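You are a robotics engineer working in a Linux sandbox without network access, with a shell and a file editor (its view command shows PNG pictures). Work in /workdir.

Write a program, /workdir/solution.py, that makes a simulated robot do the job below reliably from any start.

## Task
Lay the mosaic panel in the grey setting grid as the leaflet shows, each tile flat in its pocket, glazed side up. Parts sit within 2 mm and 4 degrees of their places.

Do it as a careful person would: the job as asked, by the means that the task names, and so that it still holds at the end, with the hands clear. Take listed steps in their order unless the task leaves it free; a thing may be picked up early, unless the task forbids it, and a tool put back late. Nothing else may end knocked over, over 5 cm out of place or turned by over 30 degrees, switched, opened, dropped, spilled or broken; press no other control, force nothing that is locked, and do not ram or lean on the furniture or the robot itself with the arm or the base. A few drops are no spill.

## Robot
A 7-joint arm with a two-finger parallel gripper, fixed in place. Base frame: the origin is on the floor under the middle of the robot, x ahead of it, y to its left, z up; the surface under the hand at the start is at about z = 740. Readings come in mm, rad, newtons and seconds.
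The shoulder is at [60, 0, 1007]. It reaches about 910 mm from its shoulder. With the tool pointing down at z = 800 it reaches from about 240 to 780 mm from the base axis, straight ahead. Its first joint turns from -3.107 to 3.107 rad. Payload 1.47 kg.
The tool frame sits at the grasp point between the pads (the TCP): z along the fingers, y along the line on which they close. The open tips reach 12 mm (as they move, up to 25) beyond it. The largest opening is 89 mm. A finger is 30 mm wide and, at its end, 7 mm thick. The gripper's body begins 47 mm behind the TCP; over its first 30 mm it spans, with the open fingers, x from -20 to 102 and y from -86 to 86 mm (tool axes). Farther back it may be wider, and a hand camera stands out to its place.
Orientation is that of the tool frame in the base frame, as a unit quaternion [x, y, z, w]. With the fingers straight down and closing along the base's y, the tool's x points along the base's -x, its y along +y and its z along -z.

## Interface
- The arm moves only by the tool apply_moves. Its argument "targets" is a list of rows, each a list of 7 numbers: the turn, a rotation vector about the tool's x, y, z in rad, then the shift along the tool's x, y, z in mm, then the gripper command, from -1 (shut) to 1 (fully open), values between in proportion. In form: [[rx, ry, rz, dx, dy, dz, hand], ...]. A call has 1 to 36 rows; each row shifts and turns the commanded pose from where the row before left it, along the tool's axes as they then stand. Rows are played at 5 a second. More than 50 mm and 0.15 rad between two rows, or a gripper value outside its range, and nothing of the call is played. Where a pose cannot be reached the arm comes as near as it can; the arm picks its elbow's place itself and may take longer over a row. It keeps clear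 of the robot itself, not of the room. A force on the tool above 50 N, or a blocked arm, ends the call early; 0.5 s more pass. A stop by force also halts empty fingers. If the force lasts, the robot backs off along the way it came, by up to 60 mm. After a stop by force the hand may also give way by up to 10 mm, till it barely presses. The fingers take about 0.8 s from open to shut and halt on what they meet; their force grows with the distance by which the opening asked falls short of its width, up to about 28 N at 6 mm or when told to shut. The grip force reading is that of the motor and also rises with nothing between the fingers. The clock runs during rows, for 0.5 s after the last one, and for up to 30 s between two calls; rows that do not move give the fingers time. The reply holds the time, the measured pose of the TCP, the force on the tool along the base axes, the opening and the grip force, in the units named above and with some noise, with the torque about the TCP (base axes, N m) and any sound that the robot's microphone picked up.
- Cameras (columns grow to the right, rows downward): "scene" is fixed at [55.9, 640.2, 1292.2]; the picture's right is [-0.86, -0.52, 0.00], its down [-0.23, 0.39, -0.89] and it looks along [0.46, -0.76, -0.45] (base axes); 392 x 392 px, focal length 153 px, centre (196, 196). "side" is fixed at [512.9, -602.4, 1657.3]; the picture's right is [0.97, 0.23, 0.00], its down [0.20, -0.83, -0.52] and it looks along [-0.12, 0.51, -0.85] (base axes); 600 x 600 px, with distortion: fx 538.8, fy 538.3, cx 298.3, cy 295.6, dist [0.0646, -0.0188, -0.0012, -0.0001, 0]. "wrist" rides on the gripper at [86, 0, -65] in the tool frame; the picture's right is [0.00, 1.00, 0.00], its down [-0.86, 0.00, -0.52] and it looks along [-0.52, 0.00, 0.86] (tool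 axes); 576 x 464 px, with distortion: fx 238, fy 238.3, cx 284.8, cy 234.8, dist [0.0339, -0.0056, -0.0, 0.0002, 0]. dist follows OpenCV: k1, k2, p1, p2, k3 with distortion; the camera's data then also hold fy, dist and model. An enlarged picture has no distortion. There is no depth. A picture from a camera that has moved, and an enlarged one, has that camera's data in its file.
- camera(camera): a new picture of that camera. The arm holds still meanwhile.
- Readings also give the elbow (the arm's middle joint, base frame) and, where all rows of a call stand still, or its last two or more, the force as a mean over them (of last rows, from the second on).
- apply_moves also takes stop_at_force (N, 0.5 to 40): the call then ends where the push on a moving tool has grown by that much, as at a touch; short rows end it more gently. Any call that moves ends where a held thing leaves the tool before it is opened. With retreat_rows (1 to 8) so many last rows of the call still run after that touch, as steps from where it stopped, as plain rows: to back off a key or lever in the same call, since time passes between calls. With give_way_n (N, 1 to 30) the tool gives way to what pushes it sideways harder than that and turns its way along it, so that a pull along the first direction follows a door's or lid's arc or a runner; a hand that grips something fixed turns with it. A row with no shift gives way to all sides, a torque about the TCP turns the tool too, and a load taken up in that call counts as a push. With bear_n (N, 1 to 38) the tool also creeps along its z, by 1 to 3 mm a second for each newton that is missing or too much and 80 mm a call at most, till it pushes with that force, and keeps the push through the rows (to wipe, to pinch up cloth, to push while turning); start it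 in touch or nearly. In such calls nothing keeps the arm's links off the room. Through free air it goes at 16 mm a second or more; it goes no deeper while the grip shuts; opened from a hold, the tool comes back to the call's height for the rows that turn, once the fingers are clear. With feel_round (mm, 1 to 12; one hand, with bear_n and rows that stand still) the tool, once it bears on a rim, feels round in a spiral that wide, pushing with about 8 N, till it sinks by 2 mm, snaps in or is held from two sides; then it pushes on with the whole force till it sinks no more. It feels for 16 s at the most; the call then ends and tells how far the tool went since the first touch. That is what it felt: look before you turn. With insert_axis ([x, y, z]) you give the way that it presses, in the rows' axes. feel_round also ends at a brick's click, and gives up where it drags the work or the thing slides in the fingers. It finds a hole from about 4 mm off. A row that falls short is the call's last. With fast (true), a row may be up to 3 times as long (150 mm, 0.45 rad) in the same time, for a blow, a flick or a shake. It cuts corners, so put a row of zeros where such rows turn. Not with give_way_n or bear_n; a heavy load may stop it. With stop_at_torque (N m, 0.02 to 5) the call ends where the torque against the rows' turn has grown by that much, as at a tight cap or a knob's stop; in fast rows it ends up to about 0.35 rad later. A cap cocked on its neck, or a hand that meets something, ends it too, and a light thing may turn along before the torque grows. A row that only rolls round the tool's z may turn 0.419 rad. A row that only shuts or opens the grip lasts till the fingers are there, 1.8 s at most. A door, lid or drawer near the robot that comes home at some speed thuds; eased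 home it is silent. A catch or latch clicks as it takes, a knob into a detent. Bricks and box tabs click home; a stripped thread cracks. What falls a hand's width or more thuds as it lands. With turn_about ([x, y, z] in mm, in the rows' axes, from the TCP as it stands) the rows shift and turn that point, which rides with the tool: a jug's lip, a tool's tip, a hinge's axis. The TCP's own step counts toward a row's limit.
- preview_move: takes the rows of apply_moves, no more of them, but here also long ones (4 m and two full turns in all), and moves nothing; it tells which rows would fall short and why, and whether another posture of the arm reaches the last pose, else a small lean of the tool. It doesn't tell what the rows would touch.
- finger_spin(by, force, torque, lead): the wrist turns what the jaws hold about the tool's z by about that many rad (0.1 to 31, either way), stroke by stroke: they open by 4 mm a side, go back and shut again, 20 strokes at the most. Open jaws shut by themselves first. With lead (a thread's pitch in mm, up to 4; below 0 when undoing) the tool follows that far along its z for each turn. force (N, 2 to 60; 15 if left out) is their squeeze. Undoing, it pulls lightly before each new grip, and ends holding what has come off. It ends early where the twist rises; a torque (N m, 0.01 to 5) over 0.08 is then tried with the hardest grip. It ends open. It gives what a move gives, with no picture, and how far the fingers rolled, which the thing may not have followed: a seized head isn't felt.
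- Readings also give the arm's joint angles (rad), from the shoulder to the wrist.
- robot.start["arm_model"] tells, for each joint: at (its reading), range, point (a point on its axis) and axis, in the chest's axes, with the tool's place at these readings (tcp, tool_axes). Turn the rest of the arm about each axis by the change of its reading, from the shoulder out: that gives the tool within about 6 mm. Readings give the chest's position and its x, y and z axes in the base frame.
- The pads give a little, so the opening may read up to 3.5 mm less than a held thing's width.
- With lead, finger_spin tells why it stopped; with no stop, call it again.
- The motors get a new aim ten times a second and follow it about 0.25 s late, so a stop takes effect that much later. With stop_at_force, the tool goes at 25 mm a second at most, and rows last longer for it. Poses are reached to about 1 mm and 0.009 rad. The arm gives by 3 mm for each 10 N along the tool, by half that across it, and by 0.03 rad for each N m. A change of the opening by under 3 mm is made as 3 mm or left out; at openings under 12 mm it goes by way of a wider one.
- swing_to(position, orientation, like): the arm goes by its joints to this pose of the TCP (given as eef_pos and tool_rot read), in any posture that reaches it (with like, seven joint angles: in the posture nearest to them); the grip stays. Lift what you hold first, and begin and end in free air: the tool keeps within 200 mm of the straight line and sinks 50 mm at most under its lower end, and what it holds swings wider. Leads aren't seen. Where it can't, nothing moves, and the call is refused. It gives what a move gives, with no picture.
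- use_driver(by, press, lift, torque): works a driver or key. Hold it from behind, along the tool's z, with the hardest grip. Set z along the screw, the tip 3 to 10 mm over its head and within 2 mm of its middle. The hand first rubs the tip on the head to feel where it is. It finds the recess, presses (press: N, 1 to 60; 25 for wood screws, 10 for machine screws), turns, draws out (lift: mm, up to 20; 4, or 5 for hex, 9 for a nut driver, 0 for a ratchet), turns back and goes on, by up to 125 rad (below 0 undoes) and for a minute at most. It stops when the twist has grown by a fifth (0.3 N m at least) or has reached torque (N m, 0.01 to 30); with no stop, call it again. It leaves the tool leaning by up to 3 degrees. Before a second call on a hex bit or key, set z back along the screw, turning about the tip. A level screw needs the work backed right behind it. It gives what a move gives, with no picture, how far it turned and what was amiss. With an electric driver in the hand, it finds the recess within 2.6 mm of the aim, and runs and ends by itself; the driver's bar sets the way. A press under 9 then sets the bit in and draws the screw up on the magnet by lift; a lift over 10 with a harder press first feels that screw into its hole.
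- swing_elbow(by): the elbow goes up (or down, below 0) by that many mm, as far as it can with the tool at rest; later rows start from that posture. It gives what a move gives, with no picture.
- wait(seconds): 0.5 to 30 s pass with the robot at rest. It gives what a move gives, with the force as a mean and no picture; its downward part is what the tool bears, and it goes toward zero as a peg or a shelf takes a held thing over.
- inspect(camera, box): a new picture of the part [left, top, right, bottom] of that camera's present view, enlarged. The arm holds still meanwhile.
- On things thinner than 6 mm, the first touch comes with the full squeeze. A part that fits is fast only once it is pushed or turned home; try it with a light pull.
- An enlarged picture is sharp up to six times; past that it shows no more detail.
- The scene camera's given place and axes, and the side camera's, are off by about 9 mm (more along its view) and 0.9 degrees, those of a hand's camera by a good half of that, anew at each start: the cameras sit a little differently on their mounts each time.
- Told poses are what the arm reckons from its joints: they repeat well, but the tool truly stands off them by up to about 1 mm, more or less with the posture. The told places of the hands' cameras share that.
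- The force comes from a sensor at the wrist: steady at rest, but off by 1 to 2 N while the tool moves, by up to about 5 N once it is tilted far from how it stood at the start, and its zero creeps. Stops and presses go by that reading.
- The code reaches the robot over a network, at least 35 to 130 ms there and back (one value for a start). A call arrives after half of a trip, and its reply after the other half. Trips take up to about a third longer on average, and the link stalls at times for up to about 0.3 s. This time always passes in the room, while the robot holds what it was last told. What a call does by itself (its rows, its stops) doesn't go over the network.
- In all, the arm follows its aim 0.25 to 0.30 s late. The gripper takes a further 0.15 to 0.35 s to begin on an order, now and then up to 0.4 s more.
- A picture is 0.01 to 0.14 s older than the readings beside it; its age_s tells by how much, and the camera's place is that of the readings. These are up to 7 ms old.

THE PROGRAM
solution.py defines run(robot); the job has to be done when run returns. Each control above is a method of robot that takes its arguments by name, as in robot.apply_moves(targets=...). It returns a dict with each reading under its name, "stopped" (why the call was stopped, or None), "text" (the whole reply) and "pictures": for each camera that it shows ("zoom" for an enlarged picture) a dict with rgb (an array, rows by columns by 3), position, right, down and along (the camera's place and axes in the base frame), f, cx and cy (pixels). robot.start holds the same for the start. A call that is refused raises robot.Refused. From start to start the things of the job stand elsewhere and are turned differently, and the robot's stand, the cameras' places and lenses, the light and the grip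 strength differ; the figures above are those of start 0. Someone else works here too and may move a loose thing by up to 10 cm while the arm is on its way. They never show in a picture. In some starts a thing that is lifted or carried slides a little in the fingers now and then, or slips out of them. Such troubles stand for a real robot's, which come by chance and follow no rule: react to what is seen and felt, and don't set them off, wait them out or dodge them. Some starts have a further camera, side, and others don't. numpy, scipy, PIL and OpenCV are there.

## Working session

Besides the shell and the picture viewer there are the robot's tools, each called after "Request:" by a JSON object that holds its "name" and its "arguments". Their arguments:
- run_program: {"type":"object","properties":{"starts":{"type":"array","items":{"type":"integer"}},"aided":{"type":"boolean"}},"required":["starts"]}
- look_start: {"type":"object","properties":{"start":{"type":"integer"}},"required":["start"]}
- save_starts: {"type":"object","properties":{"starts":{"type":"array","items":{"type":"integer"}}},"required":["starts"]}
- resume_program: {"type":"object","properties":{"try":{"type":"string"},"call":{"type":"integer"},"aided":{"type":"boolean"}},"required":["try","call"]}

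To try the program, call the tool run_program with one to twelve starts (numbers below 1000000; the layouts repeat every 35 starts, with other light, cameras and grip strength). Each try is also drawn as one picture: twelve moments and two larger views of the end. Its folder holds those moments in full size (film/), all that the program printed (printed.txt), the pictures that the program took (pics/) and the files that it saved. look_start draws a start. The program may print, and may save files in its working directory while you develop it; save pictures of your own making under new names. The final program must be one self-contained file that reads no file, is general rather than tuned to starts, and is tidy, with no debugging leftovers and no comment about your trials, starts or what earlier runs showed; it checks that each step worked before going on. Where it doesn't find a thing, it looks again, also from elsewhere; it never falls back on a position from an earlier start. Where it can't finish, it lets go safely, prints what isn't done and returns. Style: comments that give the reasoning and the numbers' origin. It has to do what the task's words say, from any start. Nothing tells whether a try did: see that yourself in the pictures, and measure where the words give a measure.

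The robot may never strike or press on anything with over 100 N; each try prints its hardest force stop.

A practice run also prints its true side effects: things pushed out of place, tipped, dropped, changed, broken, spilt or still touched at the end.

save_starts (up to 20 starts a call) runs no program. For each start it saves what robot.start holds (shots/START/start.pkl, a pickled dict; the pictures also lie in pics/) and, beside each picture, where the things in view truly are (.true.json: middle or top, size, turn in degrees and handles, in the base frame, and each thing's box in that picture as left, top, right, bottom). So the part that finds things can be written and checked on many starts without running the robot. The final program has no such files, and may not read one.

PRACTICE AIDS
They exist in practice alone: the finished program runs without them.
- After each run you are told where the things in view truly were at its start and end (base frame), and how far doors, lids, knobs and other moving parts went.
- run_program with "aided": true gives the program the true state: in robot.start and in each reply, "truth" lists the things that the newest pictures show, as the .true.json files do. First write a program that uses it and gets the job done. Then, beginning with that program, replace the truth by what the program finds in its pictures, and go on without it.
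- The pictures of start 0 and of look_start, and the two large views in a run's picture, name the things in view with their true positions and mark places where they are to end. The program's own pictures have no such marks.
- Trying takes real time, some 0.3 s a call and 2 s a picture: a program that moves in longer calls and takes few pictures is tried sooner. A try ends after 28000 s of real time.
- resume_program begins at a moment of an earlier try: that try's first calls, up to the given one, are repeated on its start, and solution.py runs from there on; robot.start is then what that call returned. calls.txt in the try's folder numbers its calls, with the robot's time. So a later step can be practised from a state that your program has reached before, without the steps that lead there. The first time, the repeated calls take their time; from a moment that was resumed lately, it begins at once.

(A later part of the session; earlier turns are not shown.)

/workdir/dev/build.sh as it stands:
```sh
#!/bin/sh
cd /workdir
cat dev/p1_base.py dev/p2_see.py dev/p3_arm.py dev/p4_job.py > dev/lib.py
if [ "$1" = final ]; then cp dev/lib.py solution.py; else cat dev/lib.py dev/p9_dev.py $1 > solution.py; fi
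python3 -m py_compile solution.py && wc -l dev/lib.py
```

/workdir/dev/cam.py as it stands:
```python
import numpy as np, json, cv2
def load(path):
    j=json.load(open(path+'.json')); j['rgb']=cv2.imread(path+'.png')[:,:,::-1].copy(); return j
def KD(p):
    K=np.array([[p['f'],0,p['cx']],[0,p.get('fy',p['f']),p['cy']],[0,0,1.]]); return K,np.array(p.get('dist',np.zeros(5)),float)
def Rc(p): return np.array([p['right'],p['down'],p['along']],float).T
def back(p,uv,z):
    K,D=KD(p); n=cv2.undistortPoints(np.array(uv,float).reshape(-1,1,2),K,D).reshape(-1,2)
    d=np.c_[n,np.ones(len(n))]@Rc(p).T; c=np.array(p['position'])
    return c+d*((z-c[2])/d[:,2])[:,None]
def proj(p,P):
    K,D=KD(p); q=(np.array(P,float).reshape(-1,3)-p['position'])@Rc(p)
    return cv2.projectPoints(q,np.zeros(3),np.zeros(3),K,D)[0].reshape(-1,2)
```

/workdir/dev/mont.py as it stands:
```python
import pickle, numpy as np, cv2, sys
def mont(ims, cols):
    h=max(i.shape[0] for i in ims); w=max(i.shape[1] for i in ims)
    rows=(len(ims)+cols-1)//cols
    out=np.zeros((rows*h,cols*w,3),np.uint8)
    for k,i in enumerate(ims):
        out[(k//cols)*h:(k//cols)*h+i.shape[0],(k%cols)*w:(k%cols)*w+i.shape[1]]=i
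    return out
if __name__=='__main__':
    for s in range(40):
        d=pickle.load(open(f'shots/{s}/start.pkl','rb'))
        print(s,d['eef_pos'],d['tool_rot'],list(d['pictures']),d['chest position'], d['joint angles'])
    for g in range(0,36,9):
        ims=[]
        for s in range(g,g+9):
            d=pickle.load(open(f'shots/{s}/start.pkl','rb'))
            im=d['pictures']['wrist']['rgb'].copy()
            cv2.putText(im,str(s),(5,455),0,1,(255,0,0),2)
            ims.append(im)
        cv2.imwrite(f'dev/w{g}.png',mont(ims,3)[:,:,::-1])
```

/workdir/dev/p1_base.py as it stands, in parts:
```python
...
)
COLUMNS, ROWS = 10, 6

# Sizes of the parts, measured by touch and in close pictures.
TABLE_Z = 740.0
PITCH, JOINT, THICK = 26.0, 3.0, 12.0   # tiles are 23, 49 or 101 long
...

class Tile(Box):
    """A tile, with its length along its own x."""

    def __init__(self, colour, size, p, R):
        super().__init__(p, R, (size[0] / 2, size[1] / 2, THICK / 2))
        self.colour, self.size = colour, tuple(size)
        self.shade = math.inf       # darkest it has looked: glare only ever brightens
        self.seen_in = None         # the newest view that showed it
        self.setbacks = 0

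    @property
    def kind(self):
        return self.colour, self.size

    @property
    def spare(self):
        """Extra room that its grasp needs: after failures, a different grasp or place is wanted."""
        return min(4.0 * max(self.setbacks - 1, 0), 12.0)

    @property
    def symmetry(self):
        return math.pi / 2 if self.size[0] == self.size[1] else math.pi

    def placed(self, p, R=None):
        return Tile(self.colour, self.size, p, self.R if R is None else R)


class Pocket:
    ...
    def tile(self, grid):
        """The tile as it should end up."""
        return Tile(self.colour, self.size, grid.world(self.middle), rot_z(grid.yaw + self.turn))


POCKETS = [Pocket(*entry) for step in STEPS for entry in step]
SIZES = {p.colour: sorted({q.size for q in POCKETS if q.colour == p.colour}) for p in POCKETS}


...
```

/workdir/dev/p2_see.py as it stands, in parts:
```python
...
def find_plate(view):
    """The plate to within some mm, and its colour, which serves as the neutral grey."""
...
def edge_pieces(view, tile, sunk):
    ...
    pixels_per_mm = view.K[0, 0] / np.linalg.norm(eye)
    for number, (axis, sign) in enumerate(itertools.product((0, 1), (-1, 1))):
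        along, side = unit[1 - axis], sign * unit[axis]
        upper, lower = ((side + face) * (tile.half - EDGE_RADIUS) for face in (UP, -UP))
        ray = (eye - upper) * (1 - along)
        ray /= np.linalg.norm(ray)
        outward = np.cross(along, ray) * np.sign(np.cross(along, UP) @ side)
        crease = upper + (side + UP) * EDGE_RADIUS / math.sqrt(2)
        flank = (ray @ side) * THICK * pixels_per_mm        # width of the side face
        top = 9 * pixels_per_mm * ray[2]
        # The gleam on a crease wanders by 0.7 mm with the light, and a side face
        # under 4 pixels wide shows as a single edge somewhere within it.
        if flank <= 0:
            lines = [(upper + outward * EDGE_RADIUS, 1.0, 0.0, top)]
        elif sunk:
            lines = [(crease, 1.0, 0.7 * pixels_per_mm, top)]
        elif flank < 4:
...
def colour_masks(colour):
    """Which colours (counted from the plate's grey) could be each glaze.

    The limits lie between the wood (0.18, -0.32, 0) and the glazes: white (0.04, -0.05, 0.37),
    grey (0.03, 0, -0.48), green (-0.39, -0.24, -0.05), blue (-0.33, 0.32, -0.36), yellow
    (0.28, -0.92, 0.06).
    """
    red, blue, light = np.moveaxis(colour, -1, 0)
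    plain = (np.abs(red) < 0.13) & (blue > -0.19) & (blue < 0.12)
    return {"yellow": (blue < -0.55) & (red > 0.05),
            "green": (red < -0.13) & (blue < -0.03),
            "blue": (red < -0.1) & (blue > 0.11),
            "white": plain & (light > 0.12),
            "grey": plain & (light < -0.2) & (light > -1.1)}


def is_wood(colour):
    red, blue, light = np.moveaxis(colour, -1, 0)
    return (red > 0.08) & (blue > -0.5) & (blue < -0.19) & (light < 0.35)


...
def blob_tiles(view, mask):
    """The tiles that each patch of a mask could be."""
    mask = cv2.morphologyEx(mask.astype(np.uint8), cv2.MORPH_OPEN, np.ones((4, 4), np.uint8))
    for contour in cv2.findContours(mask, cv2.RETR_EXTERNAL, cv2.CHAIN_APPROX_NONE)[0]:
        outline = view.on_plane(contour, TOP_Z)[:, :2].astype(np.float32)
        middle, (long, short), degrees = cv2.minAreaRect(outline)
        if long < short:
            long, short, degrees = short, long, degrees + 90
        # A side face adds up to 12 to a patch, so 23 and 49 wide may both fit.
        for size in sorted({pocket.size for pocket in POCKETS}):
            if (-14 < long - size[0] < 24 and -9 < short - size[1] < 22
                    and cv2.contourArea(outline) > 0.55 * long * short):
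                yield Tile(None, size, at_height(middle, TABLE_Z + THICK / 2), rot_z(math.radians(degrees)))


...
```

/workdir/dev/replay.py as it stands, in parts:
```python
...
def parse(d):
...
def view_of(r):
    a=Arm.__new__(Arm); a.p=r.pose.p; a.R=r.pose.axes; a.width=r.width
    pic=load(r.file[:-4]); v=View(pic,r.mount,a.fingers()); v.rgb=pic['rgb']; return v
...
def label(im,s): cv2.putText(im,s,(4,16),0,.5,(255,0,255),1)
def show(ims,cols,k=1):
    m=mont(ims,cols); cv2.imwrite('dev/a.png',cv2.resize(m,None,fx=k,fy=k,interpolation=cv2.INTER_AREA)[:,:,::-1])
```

```bash
cd /workdir; sed -n 300,560p dev/p4_job.py
```

```text
        if gap(grasp.pose.p, arm.p) > 15 or abs(wrap(grasp.pose.yaw - arm.pose.yaw)) > 0.3:
            if not self.approach(grasp.pose.at(LOOK_Z), grasp.opening):
                return None
        pose = self.grip(grasp, CARRY_Z)
        if pose is None:
            return None
        self.loose.remove(tile)
        middle = (tile.p - pose.p) @ pose.axes * (1, 0, 1)      # the pads centre it
        return Tile(tile.colour, (grasp.along, grasp.across), middle, HAND_DOWN)

    # -------------------------------------------------------------- laying a tile

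    def release_pose(self, held, target):
        """The pose that has the held tile level over its pocket, as low as the fingertips allow."""
        poses = []
        for quarter in range(4):
            if held.size == (target.size[::-1] if quarter % 2 else target.size):
                level = Pose.of(target.p, rot_z(target.yaw + quarter * math.pi / 2) @ held.R.T)
                pose = level._replace(p=target.p - level.axes @ held.p)
                # The tips stay 0.8 over the laid tiles, the tile 1 over the pocket's floor.
                tips = pose.fingertip(held.size[1])[2]
                poses.append(pose.at(pose.p[2] + max(target.top + 0.8 - tips, 1.0)))
        poses = [pose for pose in poses if abs(pose.roll) < MAX_ROLL]
        return min(poses, key=lambda pose: abs(pose.roll - self.arm.pose.roll)
                   + 10 * (self.room([pose, pose.at(LOOK_Z)], held.size[1] + 5) < 10))

    def check_hold(self, view, held):
        """The held tile in the tool's frame: as it was, unless the view shows that it has slid."""
        arm = self.arm
        guess = held.placed(arm.p + arm.R @ held.p, arm.R @ held.R)
        tile, share = fit_tile([view], guess, {}, (0.5, 0.3, 0.2, 0.003, 0.003, 0.003))
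        if share < 0.85:
            # The pads fix all but a slide along and down them and a tilt between them.
            free, free_share = fit_tile([view], guess, {0: (10, 0.5), 2: (6, 0.5), 4: (0.2, 0.02)},
                                        (4, 0.3, 2.0, 0.003, 0.03, 0.003))
            if free_share > share + 0.08:
                tile = free
        return held.placed((tile.p - arm.p) @ arm.R, arm.R.T @ tile.R)

    def place(self, pocket, held):
        """Carries the tile to its pocket and lets it go there; False if it didn't get there."""
        arm, width = self.arm, held.size[1]
        pose = self.release_pose(held, pocket.tile(self.grid))
        if not self.travel(pose.at(CARRY_Z), stride=30.0):
            return False
        arm.go(pose, stride=5.0, stop_at_force=BUMP_FORCE)
        for attempt in range(4):
            if not self.holds(width):
                return False
            view = arm.look(HELD_BOX)
            held = self.check_hold(view, held)
            tile = held.placed(arm.p + arm.R @ held.p, arm.R @ held.R)
            pose = self.release_pose(held, pocket.tile(refit_grid(view, self.grid, [tile, *self.laid.values()])))
            near = arm.arrived and np.linalg.norm(pose.p - arm.p) < 2.5
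            if not near:
                clear = max(arm.p[2], pose.p[2]) + 4
                arm.go(arm.pose.at(clear), pose.at(clear), pose.at(clear))
                arm.go(pose, stride=2.0, stop_at_force=BUMP_FORCE)
            if arm.settle(pose, held.corners()) and near:
                break
        if not self.holds(width):
            return False
        # Barely open, the pads guide the tile down to the ribs; opened wide they would let it veer.
        arm.open_to(width + 1.2)
        arm.open_to(width + 5)
        self.rise(pose.p[2] + 12)
        return True

    def fingers_on(self, point, yaw, symmetry=math.pi):
        """The pose that has the shut fingers on a point, lengthwise to a bearing, with the least turn."""
        yaw = self.arm.pose.yaw + wrap(yaw - self.arm.pose.yaw, symmetry)
        if abs(wrap(yaw - azimuth(point))) > MAX_ROLL:
            yaw += math.pi
        return Pose.touching(point, yaw, 0.0)

    def fingers_on_top(self, tile):
        return self.fingers_on(tile.p + UP * THICK / 2, tile.yaw, tile.symmetry)

    def nudge(self, target, axis, reach):
        """Sweeps the fingertips in from two opposite sides, up to where the tile's edges belong.

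        They pass 1.2 over the laid tiles, so they meet only an edge that stands 4.5 proud on
        a rib, and lose it as it drops in.  Long sides are swept at both ends to take out a turn.
        """
        arm, outward, sideways = self.arm, target.R[:, axis], target.R[:, 1 - axis]
        station = target.half[1 - axis] - 8
        for side, offset in itertools.product((-1, 1), (-station, station) if station > 10 else (0,)):
            point = target.p + side * (target.half[axis] + FINGER_HALF_WIDTH) * outward + offset * sideways
            end = self.fingers_on(at_height(point, target.top + 1.2), target.yaw + axis * math.pi / 2)
            start = end._replace(p=end.p + side * reach * outward)
            above = start.at(start.p[2] + THICK + 3)
            if arm.go(above):
                arm.go(start, start, end, stride=3.0, stop_at_force=BUMP_FORCE)
            arm.go(above)

    def seat(self, pocket, reach=8.0):
        """Feels whether the tile lies flat in its pocket, and nudges it in from within reach if not."""
        target = pocket.tile(self.grid)
        for axis in (1, 0, 1, 0, None):
            # A touch repeats to 0.3, and with one edge on a rib a tile is 2.5 proud under the fingers.
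            proud = self.arm.touch(self.fingers_on_top(target))
            self.rise(CARRY_Z)
            if proud is not None and abs(proud) < 1.0:
                self.laid[pocket] = target
            if pocket in self.laid or proud is None or proud < 0 or axis is None:
                break
            self.nudge(target, axis, reach)
        self.rise()
        return pocket in self.laid

    # -------------------------------------------------------------- after a slip

    def put_aside(self, grasp):
        """Sets the held tile down on the nearest free spot of the table."""
        arm = self.arm
        spots = plan_points(at_height(self.grid.p, TABLE_Z + THICK / 2), self.grid.yaw,
                            np.arange(-400, 401, 20), np.arange(-160, 161, 20)).reshape(-1, 3)
        for room, spot, roll in itertools.product((22, 12), sorted(spots, key=lambda p: gap(p, arm.p)), (0, 1.57)):
            pose = Pose(spot + UP * (THICK / 2 - GRIP_DEPTH + tip_length(grasp.across)),
                        self.grid.yaw + math.pi / 2 + math.copysign(roll, arm.pose.roll))
            tile = Tile(None, (grasp.along, grasp.across), spot, rot_z(pose.yaw))
            if (all(box.distance(spot) > room and tile.clearance(box) > room for box in (self.grid, *self.loose))
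                    and self.on_table(tile.corners()) and self.room([pose], grasp.opening) > 20
                    and NEAREST_REACH + 30 < gap(spot, SHOULDER) < UPRIGHT_REACH - 30):
                if self.travel(pose.at(arm.p[2]), stride=30.0):
                    arm.go(pose.at(pose.p[2] - 2), stride=4.0, stop_at_force=TOUCH_FORCE + 1)
                break
        arm.open_to(grasp.across + 8)
        self.rise()

    def drag_toward(self, tile, point):
        """Draws a tile that lies on the ribs some way toward a point."""
        start, way = self.fingers_on_top(tile), at_height(point - tile.p, 0)
        if self.approach(start.at(LOOK_Z), 0.0) and self.arm.touch(start) is not None:
            self.arm.drag(start._replace(p=start.p + way * min(1.0, 40 / (np.linalg.norm(way) + 0.1))))
        self.rise()

    def recover(self, pocket):
        """Sees to the pocket's tile, last known below the hand, till it is seated or flat on the table."""
        arm, target, place = self.arm, pocket.tile(self.grid), self.arm.p
        for attempt in range(9):
            self.rise()
            # A second picture from 90 to the side gives the height at which the tile lies.
            turn = (1.5, -1.5, 0.0)[attempt % 3]
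            views = [self.observe() for aside in (0, -90)
                     if self.look_down_on(place + aside * heading(azimuth(place)), turn)]
            if pocket.kind not in self.lacking():
                return
            tile = find_stray(views, pocket.kind, place, [*self.loose, *self.laid.values()], self.board, self.neutral)
            if tile is None:
                if attempt == 2:
                    self.survey()
                continue
            place, overhang = tile.p, target.distance(tile.corners()).max()
            grasp = next(filter(None, (self.plan_grasp(tile, self.loose, bite) for bite in (8, 5, 2))), None)
            if overhang < 12 and (grasp is None or attempt < 2):
                if self.approach(self.fingers_on_top(target).at(LOOK_Z), 0.0) and self.seat(pocket, overhang + 7):
                    return
            elif grasp is None:
                self.drag_toward(tile, target.p)
            elif self.approach(grasp.pose.at(LOOK_Z), grasp.opening) and self.grip(grasp, CARRY_Z + 12):
                self.put_aside(grasp)
                place = arm.p
        raise Trouble("a tile slipped from the fingers and couldn't be retrieved")

    # -------------------------------------------------------------- the whole panel

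    def lay(self, pocket):
        """Fetches a tile for the pocket and lays it, with a few tries."""
        for attempt in range(7):
            # With a tile unaccounted for, another may have been taken for the wrong colour.
            if self.lacking() - self.missed:
                self.survey()
            grasps = {tile: self.plan_grasp(tile, self.others(tile), spare=tile.spare)
                      for tile in self.loose if tile.kind == pocket.kind}
            if not grasps:
                self.missed.clear()
                return
            # A tile that can be taken as it lies goes first: that makes room for the others.
            tile = min(grasps, key=lambda t: (t.setbacks + 1.5 * (grasps[t] is None), gap(t.p, self.arm.p)))
            if grasps[tile] is None:
                tile.setbacks += not self.slide(tile)
                continue
            held = self.pick(tile, grasps[tile])
            if held is None:
                tile.setbacks += 1
                continue
            if not (self.place(pocket, held) and self.seat(pocket)):
                if self.holds(held.size[1]) and self.arm.opening == 0:
                    self.rise(CARRY_Z + 12)
                    self.put_aside(Grasp(None, *held.size, held.size[1] + 8))
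                self.recover(pocket)
            if pocket in self.laid:
                return

    def check_panel(self):
        """Looks at the panel from both ends and feels any tile that doesn't show glazed in its place."""
        doubtful = set(self.laid)
        for turn in (1.57, -1.57):
            if self.approach(self.over_grid(63 * np.sign(turn), 0, 900, turn, lean=0.3), FULL_OPENING):
                view = self.arm.look(PANEL_BOX)
                doubtful -= {pocket for pocket in doubtful if self.shows_laid(view, pocket)}
        for pocket in sorted(doubtful, key=POCKETS.index):
            if self.approach(self.fingers_on_top(self.laid[pocket]).at(LOOK_Z), 0.0):
                del self.laid[pocket]
                self.seat(pocket)

    def shows_laid(self, view, pocket):
        target = self.laid[pocket]
        tile, share = fit_tile([view], target, {0: (5, 0.5), 1: (5, 0.5), 5: (0.09, 0.03)},
                               (3, 3, 1.5, 0.05, 0.05, 0.04),
                               [tile for tile in self.laid.values() if tile is not target], sunk=True)
        # On a rib a tile stands 2.2 higher in its middle and at least 1.3 to one side.
        return (share > 0.7 and np.linalg.norm(tile.p - target.p) < 1.7 and tile.tilt < 0.04
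                and read_glaze(view, target, self.neutral)[0] == pocket.colour)

    def lay_steps(self):
        """The leaflet's steps in their order; within a step, a tile that gives trouble may wait."""
        for number, step in enumerate(STEPS):
            pockets = [pocket for pocket in POCKETS if (pocket.colour, *pocket.cells) in step]
            for pocket in pockets * 3:
                if pocket not in self.laid:
                    self.lay(pocket)
            if not all(pocket in self.laid for pocket in pockets):
                raise Trouble("step %d of the leaflet couldn't be finished" % (number + 2))

    def work(self):
        self.find_grid()
        views = self.find_leaflet()
        self.calibrate_camera()
        self.calibrate_height()
        for view in views:
            view.set_mount(self.arm.mount)
        self.board = find_board(views, self.grid, self.neutral) or self.board
        self.table += list(self.grid.corners()[:, :2]) + list(self.board.corners()[:, :2])
        self.survey(least=3)
        for attempt in range(3):
            self.lay_steps()
            self.check_panel()
            if len(self.laid) == len(POCKETS):
                return

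    def withdraw(self):
        """Sets down whatever is held and takes the open hand up, clear of the work."""
        arm = self.arm
        if arm.opening == 0 and arm.width > 10:
            self.put_aside(Grasp(None, 2 * PITCH, arm.width, arm.width + 8))
        self.rise(900.0)
        arm.open_to(FULL_OPENING)


def run(robot):
    job = Job(robot)
    for stage in (job.work, job.withdraw):
        try:
            stage()
        except (Trouble, robot.Refused) as trouble:
            print("Stopped:", trouble)
    missing = [str(pocket) for pocket in POCKETS if pocket not in job.laid]
    print("Not laid: " + "; ".join(missing) if missing else "All %d tiles lie flat in their pockets." % len(POCKETS))
```

```bash
cd /workdir; cat dev/m3.py dev/brief.sh dev/replay.py; ls runs | tail -15; ls runs/016_start57 | tail -30; ls runs/016_start57/pics | tail -8
```

```text
import sys; sys.path.insert(0,'dev')
from mont import *
import glob
# usage: m3.py cols scale run:n,n run:n,n
cols=int(sys.argv[1]); k=float(sys.argv[2]); ims=[]
for a in sys.argv[3:]:
    d,sel=a.split(':')
    for n in sel.split(','):
        raw=n.endswith('r'); n=int(n.rstrip('r'))
        if raw:
            fs=[f for f in sorted(glob.glob('runs/'+d+'/pics/*.png'),key=lambda f:int(f.split('/')[-1].split('_')[0])) if not f.split('/')[-1].startswith('000')]
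            im=cv2.imread(fs[n-1]); cv2.putText(im,'%s V%d'%(d,n),(4,16),0,.5,(255,0,255),1); ims.append(im)
        else: ims+=[cv2.imread(f) for f in sorted(glob.glob('runs/'+d+'/ov_%03d_*.jpg'%n))]
m=mont(ims,cols)
if k!=1: m=cv2.resize(m,None,fx=k,fy=k,interpolation=cv2.INTER_AREA)
cv2.imwrite('dev/a.png',m)
#!/bin/sh
# brief.sh run [from-pattern]: condensed log of the last pocket
f=runs/$1/log.txt
n=$(grep -n "> lay " $f | tail -1 | cut -d: -f1)
tail -n +$n $f | grep -v "\. at.* $\|picture\|refit\|fit (\|< nudge\|> nudge" | sed 's/NOT-ARRIVED STOP stopped in row//; s/the force on the tool changed.*/force/; s/elb .* q7 [-.0-9]*//' | cut -c1-${2:-170}
from lib import *
from cam import load
from mont import mont
import re,glob
np.set_printoptions(precision=2,suppress=True,linewidth=170)
class Rec: pass
def parse(d):
    fs=[f for f in sorted(glob.glob(d+'/pics/*.png'),key=lambda f:int(f.split('/')[-1].split('_')[0])) if not f.split('/')[-1].startswith('000')]
    out={}; pose=None; held=None; mount=np.zeros(6); grid=None; pocket=None; board=None
    for l in open(d+'/log.txt'):
        m=re.search(r'\. at P\((\S+) (\S+) (\S+) y(\S+) l(\S+)\).* w (\S+)',l)
        if m: v=list(map(float,m.groups())); pose=Pose(np.array(v[:3]),v[3],v[4]); w=v[5]
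        m=re.search(r'calibrate \(\[(.*)\], B\((\S+) (\S+) (\S+) y([-.\d]+)\)',l)
        if m: mount=np.array(list(map(float,m.group(1).split())))*[1,1,1,1e-3,1e-3,1e-3]; grid=grid_at(*map(float,m.groups()[1:]))
        m=re.search(r'Board\((\S+) (\S+) y([-.\d]+)\)',l)
        if m: board=Board([float(m.group(1)),float(m.group(2))],float(m.group(3)))
        m=re.search(r'> lay (.*)',l)
        if m: pocket=[p for p in POCKETS if str(p)==m.group(1).strip()][0]
        m=re.search(r'> place .* T\((\S+) (\d+)x(\d+) (\S+) (\S+) (\S+) ',l)
        if m: held=Tile(m.group(1),(float(m.group(2)),float(m.group(3))),list(map(float,m.groups()[3:])),HAND_DOWN)
        if '< place' in l: held=None
        m=re.search(r'picture V(\d+)',l)
        if m:
            r=Rec(); r.n=int(m.group(1)); r.pose=pose; r.width=w; r.held=held; r.mount=mount; r.grid=grid; r.pocket=pocket; r.board=board
            if r.n<=len(fs): r.file=fs[r.n-1]; out[r.n]=r
    return out
def view_of(r):
    a=Arm.__new__(Arm); a.p=r.pose.p; a.R=r.pose.axes; a.width=r.width
    pic=load(r.file[:-4]); v=View(pic,r.mount,a.fingers()); v.rgb=pic['rgb']; return v
def draw(im,v,t,col=(255,0,0),all=False):
    c=np.clip(v.project(t.corners()),-3000,3000)
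    for i,j in ((1,3),(3,7),(7,5),(5,1))+(((0,2),(2,6),(6,4),(4,0),(0,1),(2,3),(4,5),(6,7)) if all else ()): cv2.line(im,tuple((c[i]*16).astype(int)),tuple((c[j]*16).astype(int)),col,1,cv2.LINE_AA,4)
def label(im,s): cv2.putText(im,s,(4,16),0,.5,(255,0,255),1)
def show(ims,cols,k=1):
    m=mont(ims,cols); cv2.imwrite('dev/a.png',cv2.resize(m,None,fx=k,fy=k,interpolation=cv2.INTER_AREA)[:,:,::-1])
013_start71
013_start74
015_start62
016_start49
016_start51
016_start56
016_start57
016_start59
016_start60
016_start61
016_start63
016_start64
016_start65
016_start71
016_start74
ov_041_find.jpg
ov_042_find.jpg
ov_043_find.jpg
ov_044_find.jpg
ov_044_stray.jpg
ov_045_find.jpg
ov_045_stray.jpg
ov_046_find.jpg
ov_046_stray.jpg
ov_047_find.jpg
ov_047_stray.jpg
ov_048_find.jpg
ov_048_stray.jpg
ov_049_find.jpg
ov_049_stray.jpg
ov_050_find.jpg
ov_050_stray.jpg
ov_051_find.jpg
ov_051_stray.jpg
ov_052_find.jpg
ov_052_stray.jpg
ov_053_find.jpg
ov_053_stray.jpg
ov_054_find.jpg
ov_054_stray.jpg
ov_055_find.jpg
ov_055_stray.jpg
pics
printed.txt
solution.py
370_wrist.json
370_wrist.png
374_wrist.json
374_wrist.png
379_wrist.json
379_wrist.png
382_wrist.json
382_wrist.png
```

```bash
cd /workdir; dev/brief.sh 016_start57 150 | head -50; dev/brief.sh 016_start49 150 | head -30;  dev/brief.sh 016_start71 150 | head -40
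```

```text
 310.5 #231 > lay the blue 49 x 23 tile at column 6, row 2
 310.5 #231  > pick T(blue 49x23 325.4 206.5 746.0 y2.748 t0.000) G(P(325.4 206.5 768.3 y5.890 l0.000) 49/23 open 35)
 315.6 #234   tiles V28 2 (T(grey 49x23 398.9 141.4 746.0 y2.121 t0.000), T(blue 49x23 326.1 206.1 746.0 y2.752 t0.000))
 321.4 #238  < pick = T(blue 49x23 -0.1 -0.0 22.1 y0.000 t0.000)
 321.4 #239  DROP 0 6
 324.8 #242  > recover the blue 49 x 23 tile at column 6, row 2
 330.7 #246   tiles V29 5 ()
 332.4 #249   tiles V30 3 (T(grey 49x23 397.7 141.1 746.0 y2.120 t0.000))
 332.4 #249   STRAY (V29, V30) None
 339.5 #253   tiles V31 2 ()
 342.2 #257   tiles V32 3 ()
 342.2 #257   STRAY (V31, V32) None
 348.4 #262   tiles V33 3 ()
 349.9 #265   tiles V34 3 (T(grey 49x23 398.3 141.4 746.0 y2.122 t0.000))
 349.9 #265   STRAY (V33, V34) None
 349.9 #265   > survey
 353.3 #268    tiles V35 7 (T(blue 49x49 178.8 355.4 746.0 y1.669 t0.000), T(blue 49x23 171.2 483.8 746.0 y0.074 t0.000))
 357.1 #272    tiles V36 10 ()
 360.7 #276    tiles V37 9 (T(blue 49x49 446.7 65.7 746.0 y0.961 t0.000), T(yellow 49x49 524.3 28.8 746.0 y1.027 t0.000), T(white 49x23 638.5 125.6 74
 365.6 #280    tiles V38 6 (T(white 49x49 758.4 37.2 746.0 y1.249 t0.000), T(grey 49x23 797.0 191.2 746.0 y2.067 t0.000), T(white 49x23 637.1 126.0 74
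 369.5 #283    tiles V39 7 (T(white 49x49 760.7 37.1 746.0 y1.248 t0.000), T(yellow 49x49 525.4 28.5 746.0 y1.024 t0.000), T(white 49x23 639.3 126.1 7
 372.3 #286    tiles V40 6 (T(grey 49x23 399.4 141.9 746.0 y2.119 t0.000))
 377.9 #289    tiles V41 7 ()
 382.4 #293    tiles V42 5 (T(green 101x23 30.5 582.7 745.9 y0.547 t0.000), T(blue 49x23 170.9 482.4 746.0 y0.078 t0.000))
 385.5 #296    tiles V43 5 (T(yellow 49x49 313.4 772.6 746.0 y1.558 t0.000), T(grey 49x23 241.0 715.8 746.0 y0.123 t0.000))
 385.5 #296   < survey = None
 385.5 #296   SURVEYED 13 lacking {('blue', (49.0, 23.0)): 1} (T(white 49x49 760.7 37.1 746.0 y1.248 t0.000), T(grey 49x23 798.6 190.5 746.0 y2.082 t0
 390.3 #300   tiles V44 5 ()
 391.8 #303   tiles V45 3 (T(grey 49x23 398.1 141.2 746.0 y2.125 t0.000))
 391.8 #303   STRAY (V44, V45) None
 398.9 #307   tiles V46 2 (T(None 49x23 398.7 141.2 746.0 y2.125 t0.000))
 400.3 #310   tiles V47 4 (T(grey 49x23 399.2 141.2 746.0 y2.115 t0.000))
 400.3 #310   STRAY (V46, V47) None
 406.4 #315   tiles V48 3 ()
 408.0 #318   tiles V49 3 (T(grey 49x23 398.3 141.8 746.0 y2.119 t0.000))
 408.0 #318   STRAY (V48, V49) None
 412.8 #322   tiles V50 5 ()
 415.4 #326   tiles V51 3 (T(grey 49x23 398.2 140.9 746.0 y2.121 t0.000))
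 415.4 #326   STRAY (V50, V51) None
 423.7 #331   tiles V52 2 ()
 425.2 #334   tiles V53 3 ()
 425.2 #334   STRAY (V52, V53) None
 430.9 #339   tiles V54 3 ()
 432.6 #342   tiles V55 3 (T(grey 49x23 398.3 141.6 746.0 y2.121 t0.000))
 432.6 #342   STRAY (V54, V55) None
 435.0 #344 END real 694 s
 239.9 #167 > lay the blue 49 x 23 tile at column 6, row 2
 239.9 #167  > pick T(blue 49x23 627.5 -43.2 746.0 y1.737 t0.000) G(P(627.5 -43.2 768.4 y4.878 l0.000) 49/23 open 35)
 241.7 #170   tiles V23 1 (T(blue 49x23 625.5 -45.9 746.0 y1.737 t0.000))
 247.2 #174  < pick = T(blue 49x23 -0.2 0.0 21.7 y0.000 t0.000)
 247.2 #175  DROP 0 5
 251.8 #178  > recover the blue 49 x 23 tile at column 6, row 2
 258.1 #182   tiles V24 3 ()
 259.8 #185   tiles V25 3 ()
 259.8 #185   STRAY (V24, V25) None
 267.2 #189   tiles V26 2 ()
 270.9 #193   tiles V27 3 ()
 270.9 #193   STRAY (V26, V27) None
 275.9 #197   tiles V28 4 ()
 278.8 #201   tiles V29 4 ()
 278.8 #201   STRAY (V28, V29) None
 278.8 #201   > survey
 283.2 #205    tiles V30 8 (T(green 101x23 463.1 90.6 746.0 y0.593 t0.000), T(yellow 49x49 407.2 281.5 746.0 y0.269 t0.000), T(grey 49x23 412.9 168.8 
 287.9 #209    tiles V31 11 ()
 292.3 #213    tiles V32 9 (T(blue 49x49 480.3 -282.9 746.0 y1.734 t0.000), T(grey 49x23 478.9 -376.3 746.0 y0.197 t0.000))
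 297.1 #217    tiles V33 5 (T(yellow 49x49 522.4 -449.8 746.0 y2.917 t0.000), T(grey 49x23 529.2 -571.0 746.0 y1.918 t0.000), T(yellow 49x23 615.6 -42
 301.9 #221    tiles V34 6 (T(yellow 49x49 523.3 -451.8 746.0 y2.919 t0.000), T(grey 49x23 480.5 -379.0 746.0 y0.192 t0.000))
 305.0 #224    tiles V35 6 ()
 312.2 #228    tiles V36 7 (T(blue 49x23 319.1 20.6 746.0 y0.719 t0.000))
 317.8 #232    tiles V37 6 (T(yellow 49x49 407.6 282.4 746.0 y0.260 t0.000), T(grey 49x23 413.4 169.4 746.0 y2.876 t0.000))
 321.3 #235    tiles V38 5 (T(white 49x49 678.9 364.2 746.1 y1.083 t0.000))
 321.3 #235   < survey = None
 321.3 #235   SURVEYED 13 lacking {('blue', (49.0, 23.0)): 1} (T(grey 49x23 529.4 -572.7 746.0 y1.915 t0.000), T(white 49x23 755.9 -398.0 746.0 y1.197
 327.4 #239   tiles V39 3 ()
 329.9 #242   tiles V40 3 ()
 329.9 #242   STRAY (V39, V40) None
 315.5 #250 > lay the grey 49 x 23 tile at column 8, row 2
 315.5 #250  > pick T(grey 49x23 276.4 515.7 746.0 y0.387 t0.000) G(P(276.4 515.7 768.4 y0.387 l0.000) 49/23 open 35)
 319.4 #253   tiles V31 2 (T(white 49x23 296.2 595.7 746.1 y0.920 t0.000), T(None 49x23 276.2 515.3 745.9 y0.405 t0.000))
 324.4 #257  < pick = T(grey 49x23 0.2 -0.0 21.7 y0.000 t0.000)
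 324.4 #258  DROP 11 13
 330.2 #261  > recover the grey 49 x 23 tile at column 8, row 2
 333.4 #265   tiles V32 3 ()
 334.9 #268   tiles V33 3 ()
 334.9 #268   STRAY (V32, V33) T(grey 49x23 534.7 230.0 755.8 y0.765 t0.046)
 338.5 #270   > seat the grey 49 x 23 tile at column 8, row 2 7.88
 344.3 #272    < touch P(534.4 230.2 788.4 y0.779 l0.000) = None
 345.9 #274   < seat = False
 350.3 #278   tiles V34 2 ()
 351.7 #281   tiles V35 0 ()
 351.7 #281   STRAY (V34, V35) T(grey 49x23 536.9 231.4 752.4 y0.708 t0.125)
 356.1 #283   > seat the grey 49 x 23 tile at column 8, row 2 10.62
 361.7 #285    < touch P(534.4 230.2 788.4 y0.779 l0.000) = None
 363.2 #287   < seat = False
 365.5 #291   tiles V36 3 ()
 366.9 #294   tiles V37 1 ()
 366.9 #294   STRAY (V36, V37) None
 366.9 #294   > survey
 369.9 #297    tiles V38 5 ()
 373.5 #301    tiles V39 10 ()
 377.3 #305    tiles V40 9 (T(white 49x49 544.9 -8.7 746.0 y1.968 t0.000), T(yellow 49x49 623.8 -72.1 745.9 y2.672 t0.000))
 380.3 #308    tiles V41 7 (T(green 101x23 853.9 155.2 746.0 y2.840 t0.000), T(blue 49x49 852.1 22.0 746.0 y2.364 t0.000), T(grey 49x23 763.4 78.8 746
 384.3 #311    tiles V42 8 (T(yellow 49x49 626.4 -71.9 746.0 y2.678 t0.000), T(grey 49x23 746.5 -95.9 746.0 y1.092 t0.000))
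 388.5 #315    tiles V43 4 ()
 393.9 #318    tiles V44 6 (T(blue 49x23 290.1 219.2 746.0 y1.995 t0.000))
 398.3 #322    tiles V45 4 ()
 401.4 #325    tiles V46 4 (T(green 101x23 243.9 667.4 746.0 y1.305 t0.000), T(blue 49x49 421.9 605.6 746.0 y0.496 t0.000), T(white 49x23 293.9 596.7 
 401.4 #325   < survey = None
 401.4 #325   SURVEYED 12 lacking {('grey', (49.0, 23.0)): 1} (T(green 101x23 857.4 154.6 746.0 y2.840 t0.000), T(grey 49x23 746.5 -95.9 746.0 y1.092 
 405.9 #329   tiles V47 3 ()
 407.5 #332   tiles V48 3 ()
 407.5 #332   STRAY (V47, V48) None
 414.4 #336   tiles V49 2 ()
 415.7 #339   tiles V50 0 ()
 415.7 #339   STRAY (V49, V50) None
 420.2 #343   tiles V51 3 ()
```

```bash
cd /workdir; python3 dev/m3.py 3 1 016_start57:29r,30r,33r 016_start49:24r 016_start71:32r,33r
```

```text
(no output)
```

View /workdir/dev/a.png

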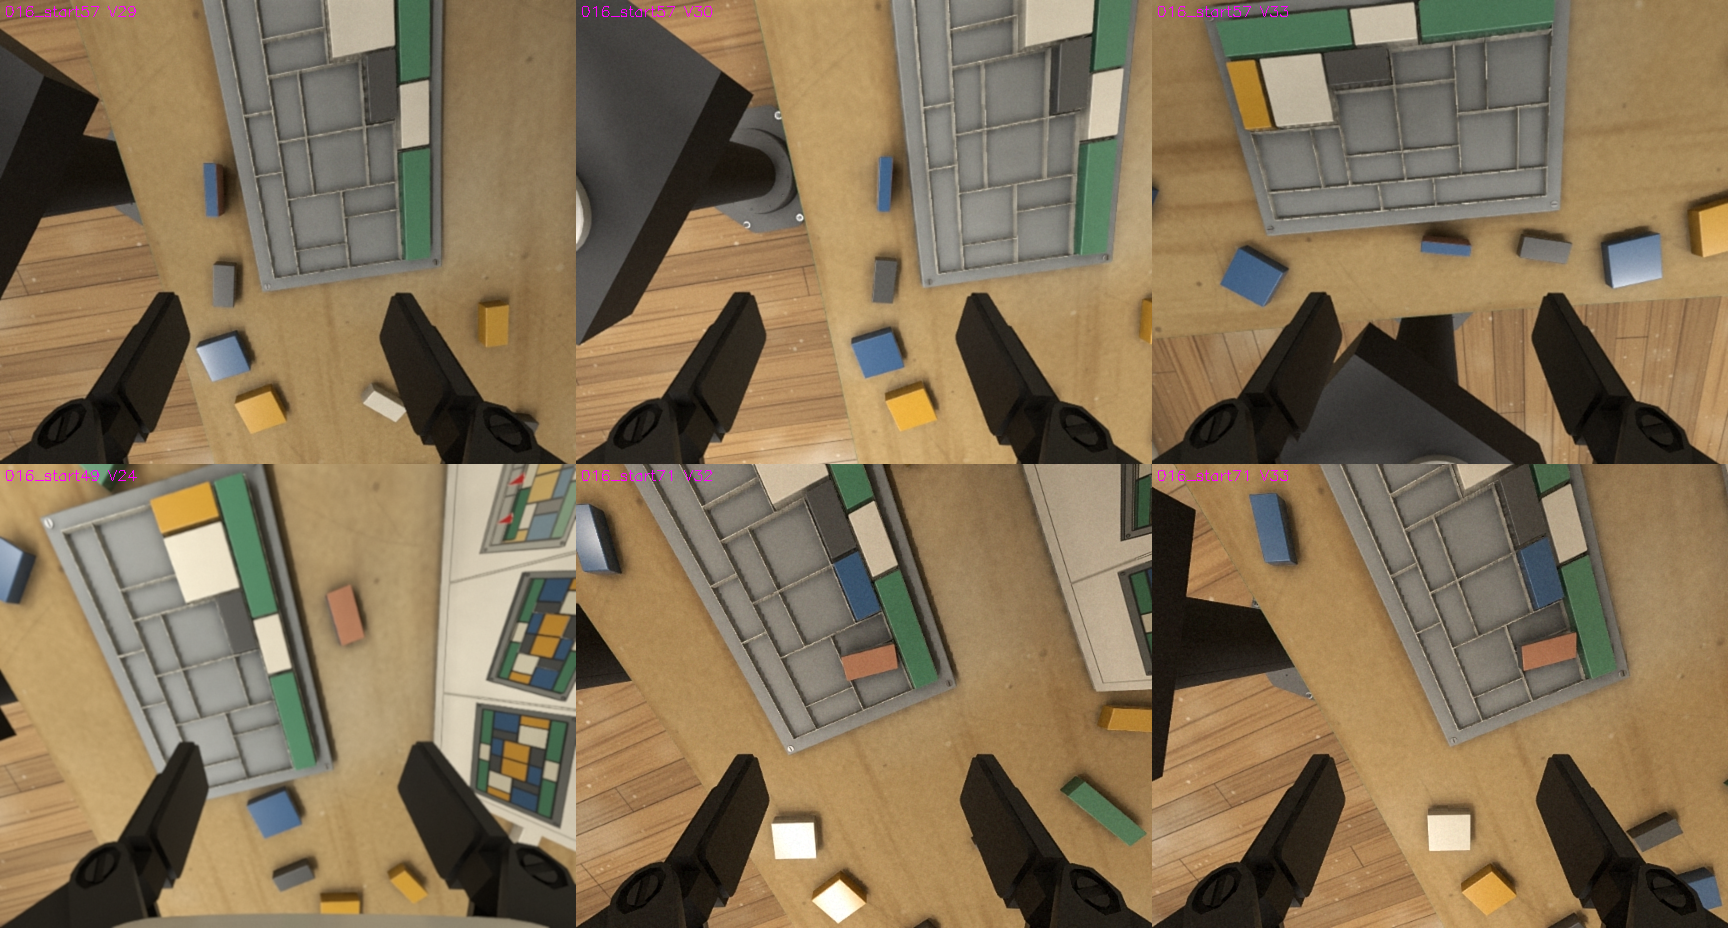

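```bash
cd /workdir; cp -r dev /tmp/dev_backup_1; grep -h "STRAY" runs/016_*/log.txt | grep -v None | awk '{$1="";$2="";print}' | head -70; cat dev/t11.py | head -40; cat dev/cam.py
```

```text
  STRAY (V24, V25) T(blue 49x23 622.5 -48.3 768.5 y1.532 t0.035)
  STRAY (V60, V61) T(white 49x23 498.9 -73.4 762.1 y1.356 t0.027)
  STRAY (V12, V13) T(green 101x23 422.8 338.3 762.9 y2.095 t0.037)
  STRAY (V37, V38) T(yellow 49x49 294.6 540.7 758.5 y0.675 t0.023)
  STRAY (V54, V55) T(white 49x49 413.3 292.7 770.8 y0.876 t0.020)
  STRAY (V62, V63) T(yellow 49x23 454.4 219.2 758.5 y0.788 t0.035)
  STRAY (V22, V23) T(grey 49x23 395.4 373.5 764.7 y2.230 t0.186)
  STRAY (V20, V21) T(white 49x23 359.0 431.1 765.6 y2.405 t0.160)
  STRAY (V62, V63) T(white 49x23 480.2 268.9 767.2 y2.099 t0.084)
  STRAY (V35, V36) T(blue 49x49 499.3 265.0 759.3 y2.316 t0.128)
  STRAY (V51, V52) T(blue 49x23 328.6 356.3 770.0 y2.357 t0.075)
  STRAY (V64, V65) T(white 49x49 480.9 184.2 754.4 y2.386 t0.304)
  STRAY (V20, V21) T(yellow 49x23 407.7 338.0 762.3 y1.026 t0.029)
  STRAY (V27, V28) T(white 49x49 399.1 437.1 758.6 y0.796 t0.040)
  STRAY (V41, V42) T(yellow 49x49 514.0 316.8 770.2 y2.099 t0.028)
  STRAY (V52, V53) T(green 101x23 233.8 404.0 760.1 y2.372 t0.056)
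  STRAY (V58, V59) T(green 101x23 304.6 382.5 769.7 y2.709 t0.050)
  STRAY (V34, V35) T(yellow 49x49 477.9 0.6 770.7 y1.632 t0.030)
  STRAY (V29, V30) T(blue 49x23 457.2 7.3 760.9 y1.620 t0.257)
  STRAY (V45, V46) T(blue 49x49 476.7 109.5 754.2 y1.676 t0.273)
  STRAY (V59, V60) T(white 49x49 434.4 -189.0 761.2 y0.175 t0.253)
  STRAY (V61, V62) T(white 49x49 442.6 -204.9 754.8 y1.586 t0.320)
  STRAY (V75, V76) T(green 101x23 446.0 -170.0 768.5 y1.245 t0.052)
  STRAY (V32, V33) T(grey 49x23 534.7 230.0 755.8 y0.765 t0.046)
  STRAY (V34, V35) T(grey 49x23 536.9 231.4 752.4 y0.708 t0.125)
  STRAY (V53, V54) T(grey 49x23 534.7 229.7 757.9 y0.762 t0.110)
  STRAY (V55, V56) T(grey 49x23 538.2 229.9 748.9 y0.804 t0.172)
  STRAY (V28, V29) T(yellow 49x23 500.5 253.8 761.8 y1.068 t0.023)
  STRAY (V59, V60) T(grey 49x23 427.0 247.7 758.6 y2.368 t0.099)
import sys; sys.path.insert(0,'dev')
from replay import *
for d,items in (('016_start49',((24,(1497-1152,152)),(28,(283,574-464)))),('016_start71',((32,(869-576,660-464)),(34,(1432-1152,610-464))))):
    recs=parse('runs/'+d)
    g,neutral=next(f for n in (1,2,3) for f in [find_plate(view_of(recs[n]))] if f)
    for n,(u,v) in items:
        vw=view_of(recs[n]); c=cv2.GaussianBlur(vw.colour,(0,0),.8)-neutral
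        print(d,n,c[v-5:v+5,u-5:u+5].reshape(-1,3).mean(0),c[v-5:v+5,u-5:u+5].reshape(-1,3).std(0))
        w=c[is_wood(c)]; print('   wood',np.percentile(w,[5,50,95,99.5],axis=0).T)
import numpy as np, json, cv2
def load(path):
    j=json.load(open(path+'.json')); j['rgb']=cv2.imread(path+'.png')[:,:,::-1].copy(); return j
def KD(p):
    K=np.array([[p['f'],0,p['cx']],[0,p.get('fy',p['f']),p['cy']],[0,0,1.]]); return K,np.array(p.get('dist',np.zeros(5)),float)
def Rc(p): return np.array([p['right'],p['down'],p['along']],float).T
def back(p,uv,z):
    K,D=KD(p); n=cv2.undistortPoints(np.array(uv,float).reshape(-1,1,2),K,D).reshape(-1,2)
    d=np.c_[n,np.ones(len(n))]@Rc(p).T; c=np.array(p['position'])
    return c+d*((z-c[2])/d[:,2])[:,None]
def proj(p,P):
    K,D=KD(p); q=(np.array(P,float).reshape(-1,3)-p['position'])@Rc(p)
    return cv2.projectPoints(q,np.zeros(3),np.zeros(3),K,D)[0].reshape(-1,2)
```

```bash
cd /workdir; python3 - <<'EOF'
import re
p='dev/p1_base.py'; s=open(p).read()
old=s[s.index('class Tile(Box):'):s.index('        self.colour, self.size = colour, tuple(size)')]
new='''class Tile(Box):
    """A tile as it lies: the colour and size of its top, with the length along its own x."""

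    def __init__(self, colour, size, p, R, height=THICK):
        super().__init__(p, R, (size[0] / 2, size[1] / 2, height / 2))
        self.height = height        # more than THICK if it stands on an edge
'''
s=s.replace(old,new)
s=s.replace('''        return Tile(self.colour, self.size, p, self.R if R is None else R)
''','''        return Tile(self.colour, self.size, p, self.R if R is None else R, self.height)
''')
s=s.replace('''SIZES = {p.colour: sorted({q.size for q in POCKETS if q.colour == p.colour}) for p in POCKETS}
''','''SIZES = {p.colour: {q.size for q in POCKETS if q.colour == p.colour} for p in POCKETS}
SIZES[CLAY] = {pocket.size for pocket in POCKETS}
''')
s=s.replace('''COLUMNS, ROWS = 10, 6
''','''COLUMNS, ROWS = 10, 6
CLAY = "clay"       # the colour of every tile's underside; top and edges are glazed
''')
open(p,'w').write(s)

p='dev/p2_see.py'; s=open(p).read()
s=s.replace("flank = (ray @ side) * THICK * pixels_per_mm        # width of the side face","flank = (ray @ side) * tile.height * pixels_per_mm      # width of the side face")
s=s.replace('''    (0.28, -0.92, 0.06).
''','''    (0.28, -0.92, 0.06), and the clay (0.35, -0.23, -0.08).
''')
s=s.replace('''            "grey": plain & (light < -0.2) & (light > -1.1)}''','''            "grey": plain & (light < -0.2) & (light > -1.1),
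            CLAY: (red > 0.26) & (red + blue > 0.0)}''')
s=s.replace("return (red > 0.08) & (blue > -0.5) & (blue < -0.19) & (light < 0.35)","return (red > 0.08) & (blue > -0.5) & (blue < -0.19) & (light < 0.35) & (red + blue < 0.0)")
s=s.replace("for size in sorted({pocket.size for pocket in POCKETS}):","for size in sorted(SIZES[CLAY]):")
open(p,'w').write(s)
EOF
dev/build.sh >/dev/null; cat > dev/t12.py <<'EOF'
import sys; sys.path.insert(0,'dev')
from replay import *
ims=[]
for d,ns in (('016_start49',(24,25,28,31)),('016_start71',(32,34,39)),('016_start57',(29,33)),('016_start56',(12,)),('016_start60',(12,)),('016_start64',(12,))):
    recs=parse('runs/'+d)
    g,neutral=next(f for n in (1,2,3) for f in [find_plate(view_of(recs[n]))] if f)
    for n in ns:
        vw=view_of(recs[n]); c=cv2.GaussianBlur(vw.colour,(0,0),.8)-neutral
        im=vw.rgb.copy(); im[colour_masks(c)[CLAY]]=(255,0,255); label(im,'%s %d'%(d,n)); ims.append(im)
show(ims,4,0.75)
EOF
python3 dev/t12.py
```

```text
(no output)
```

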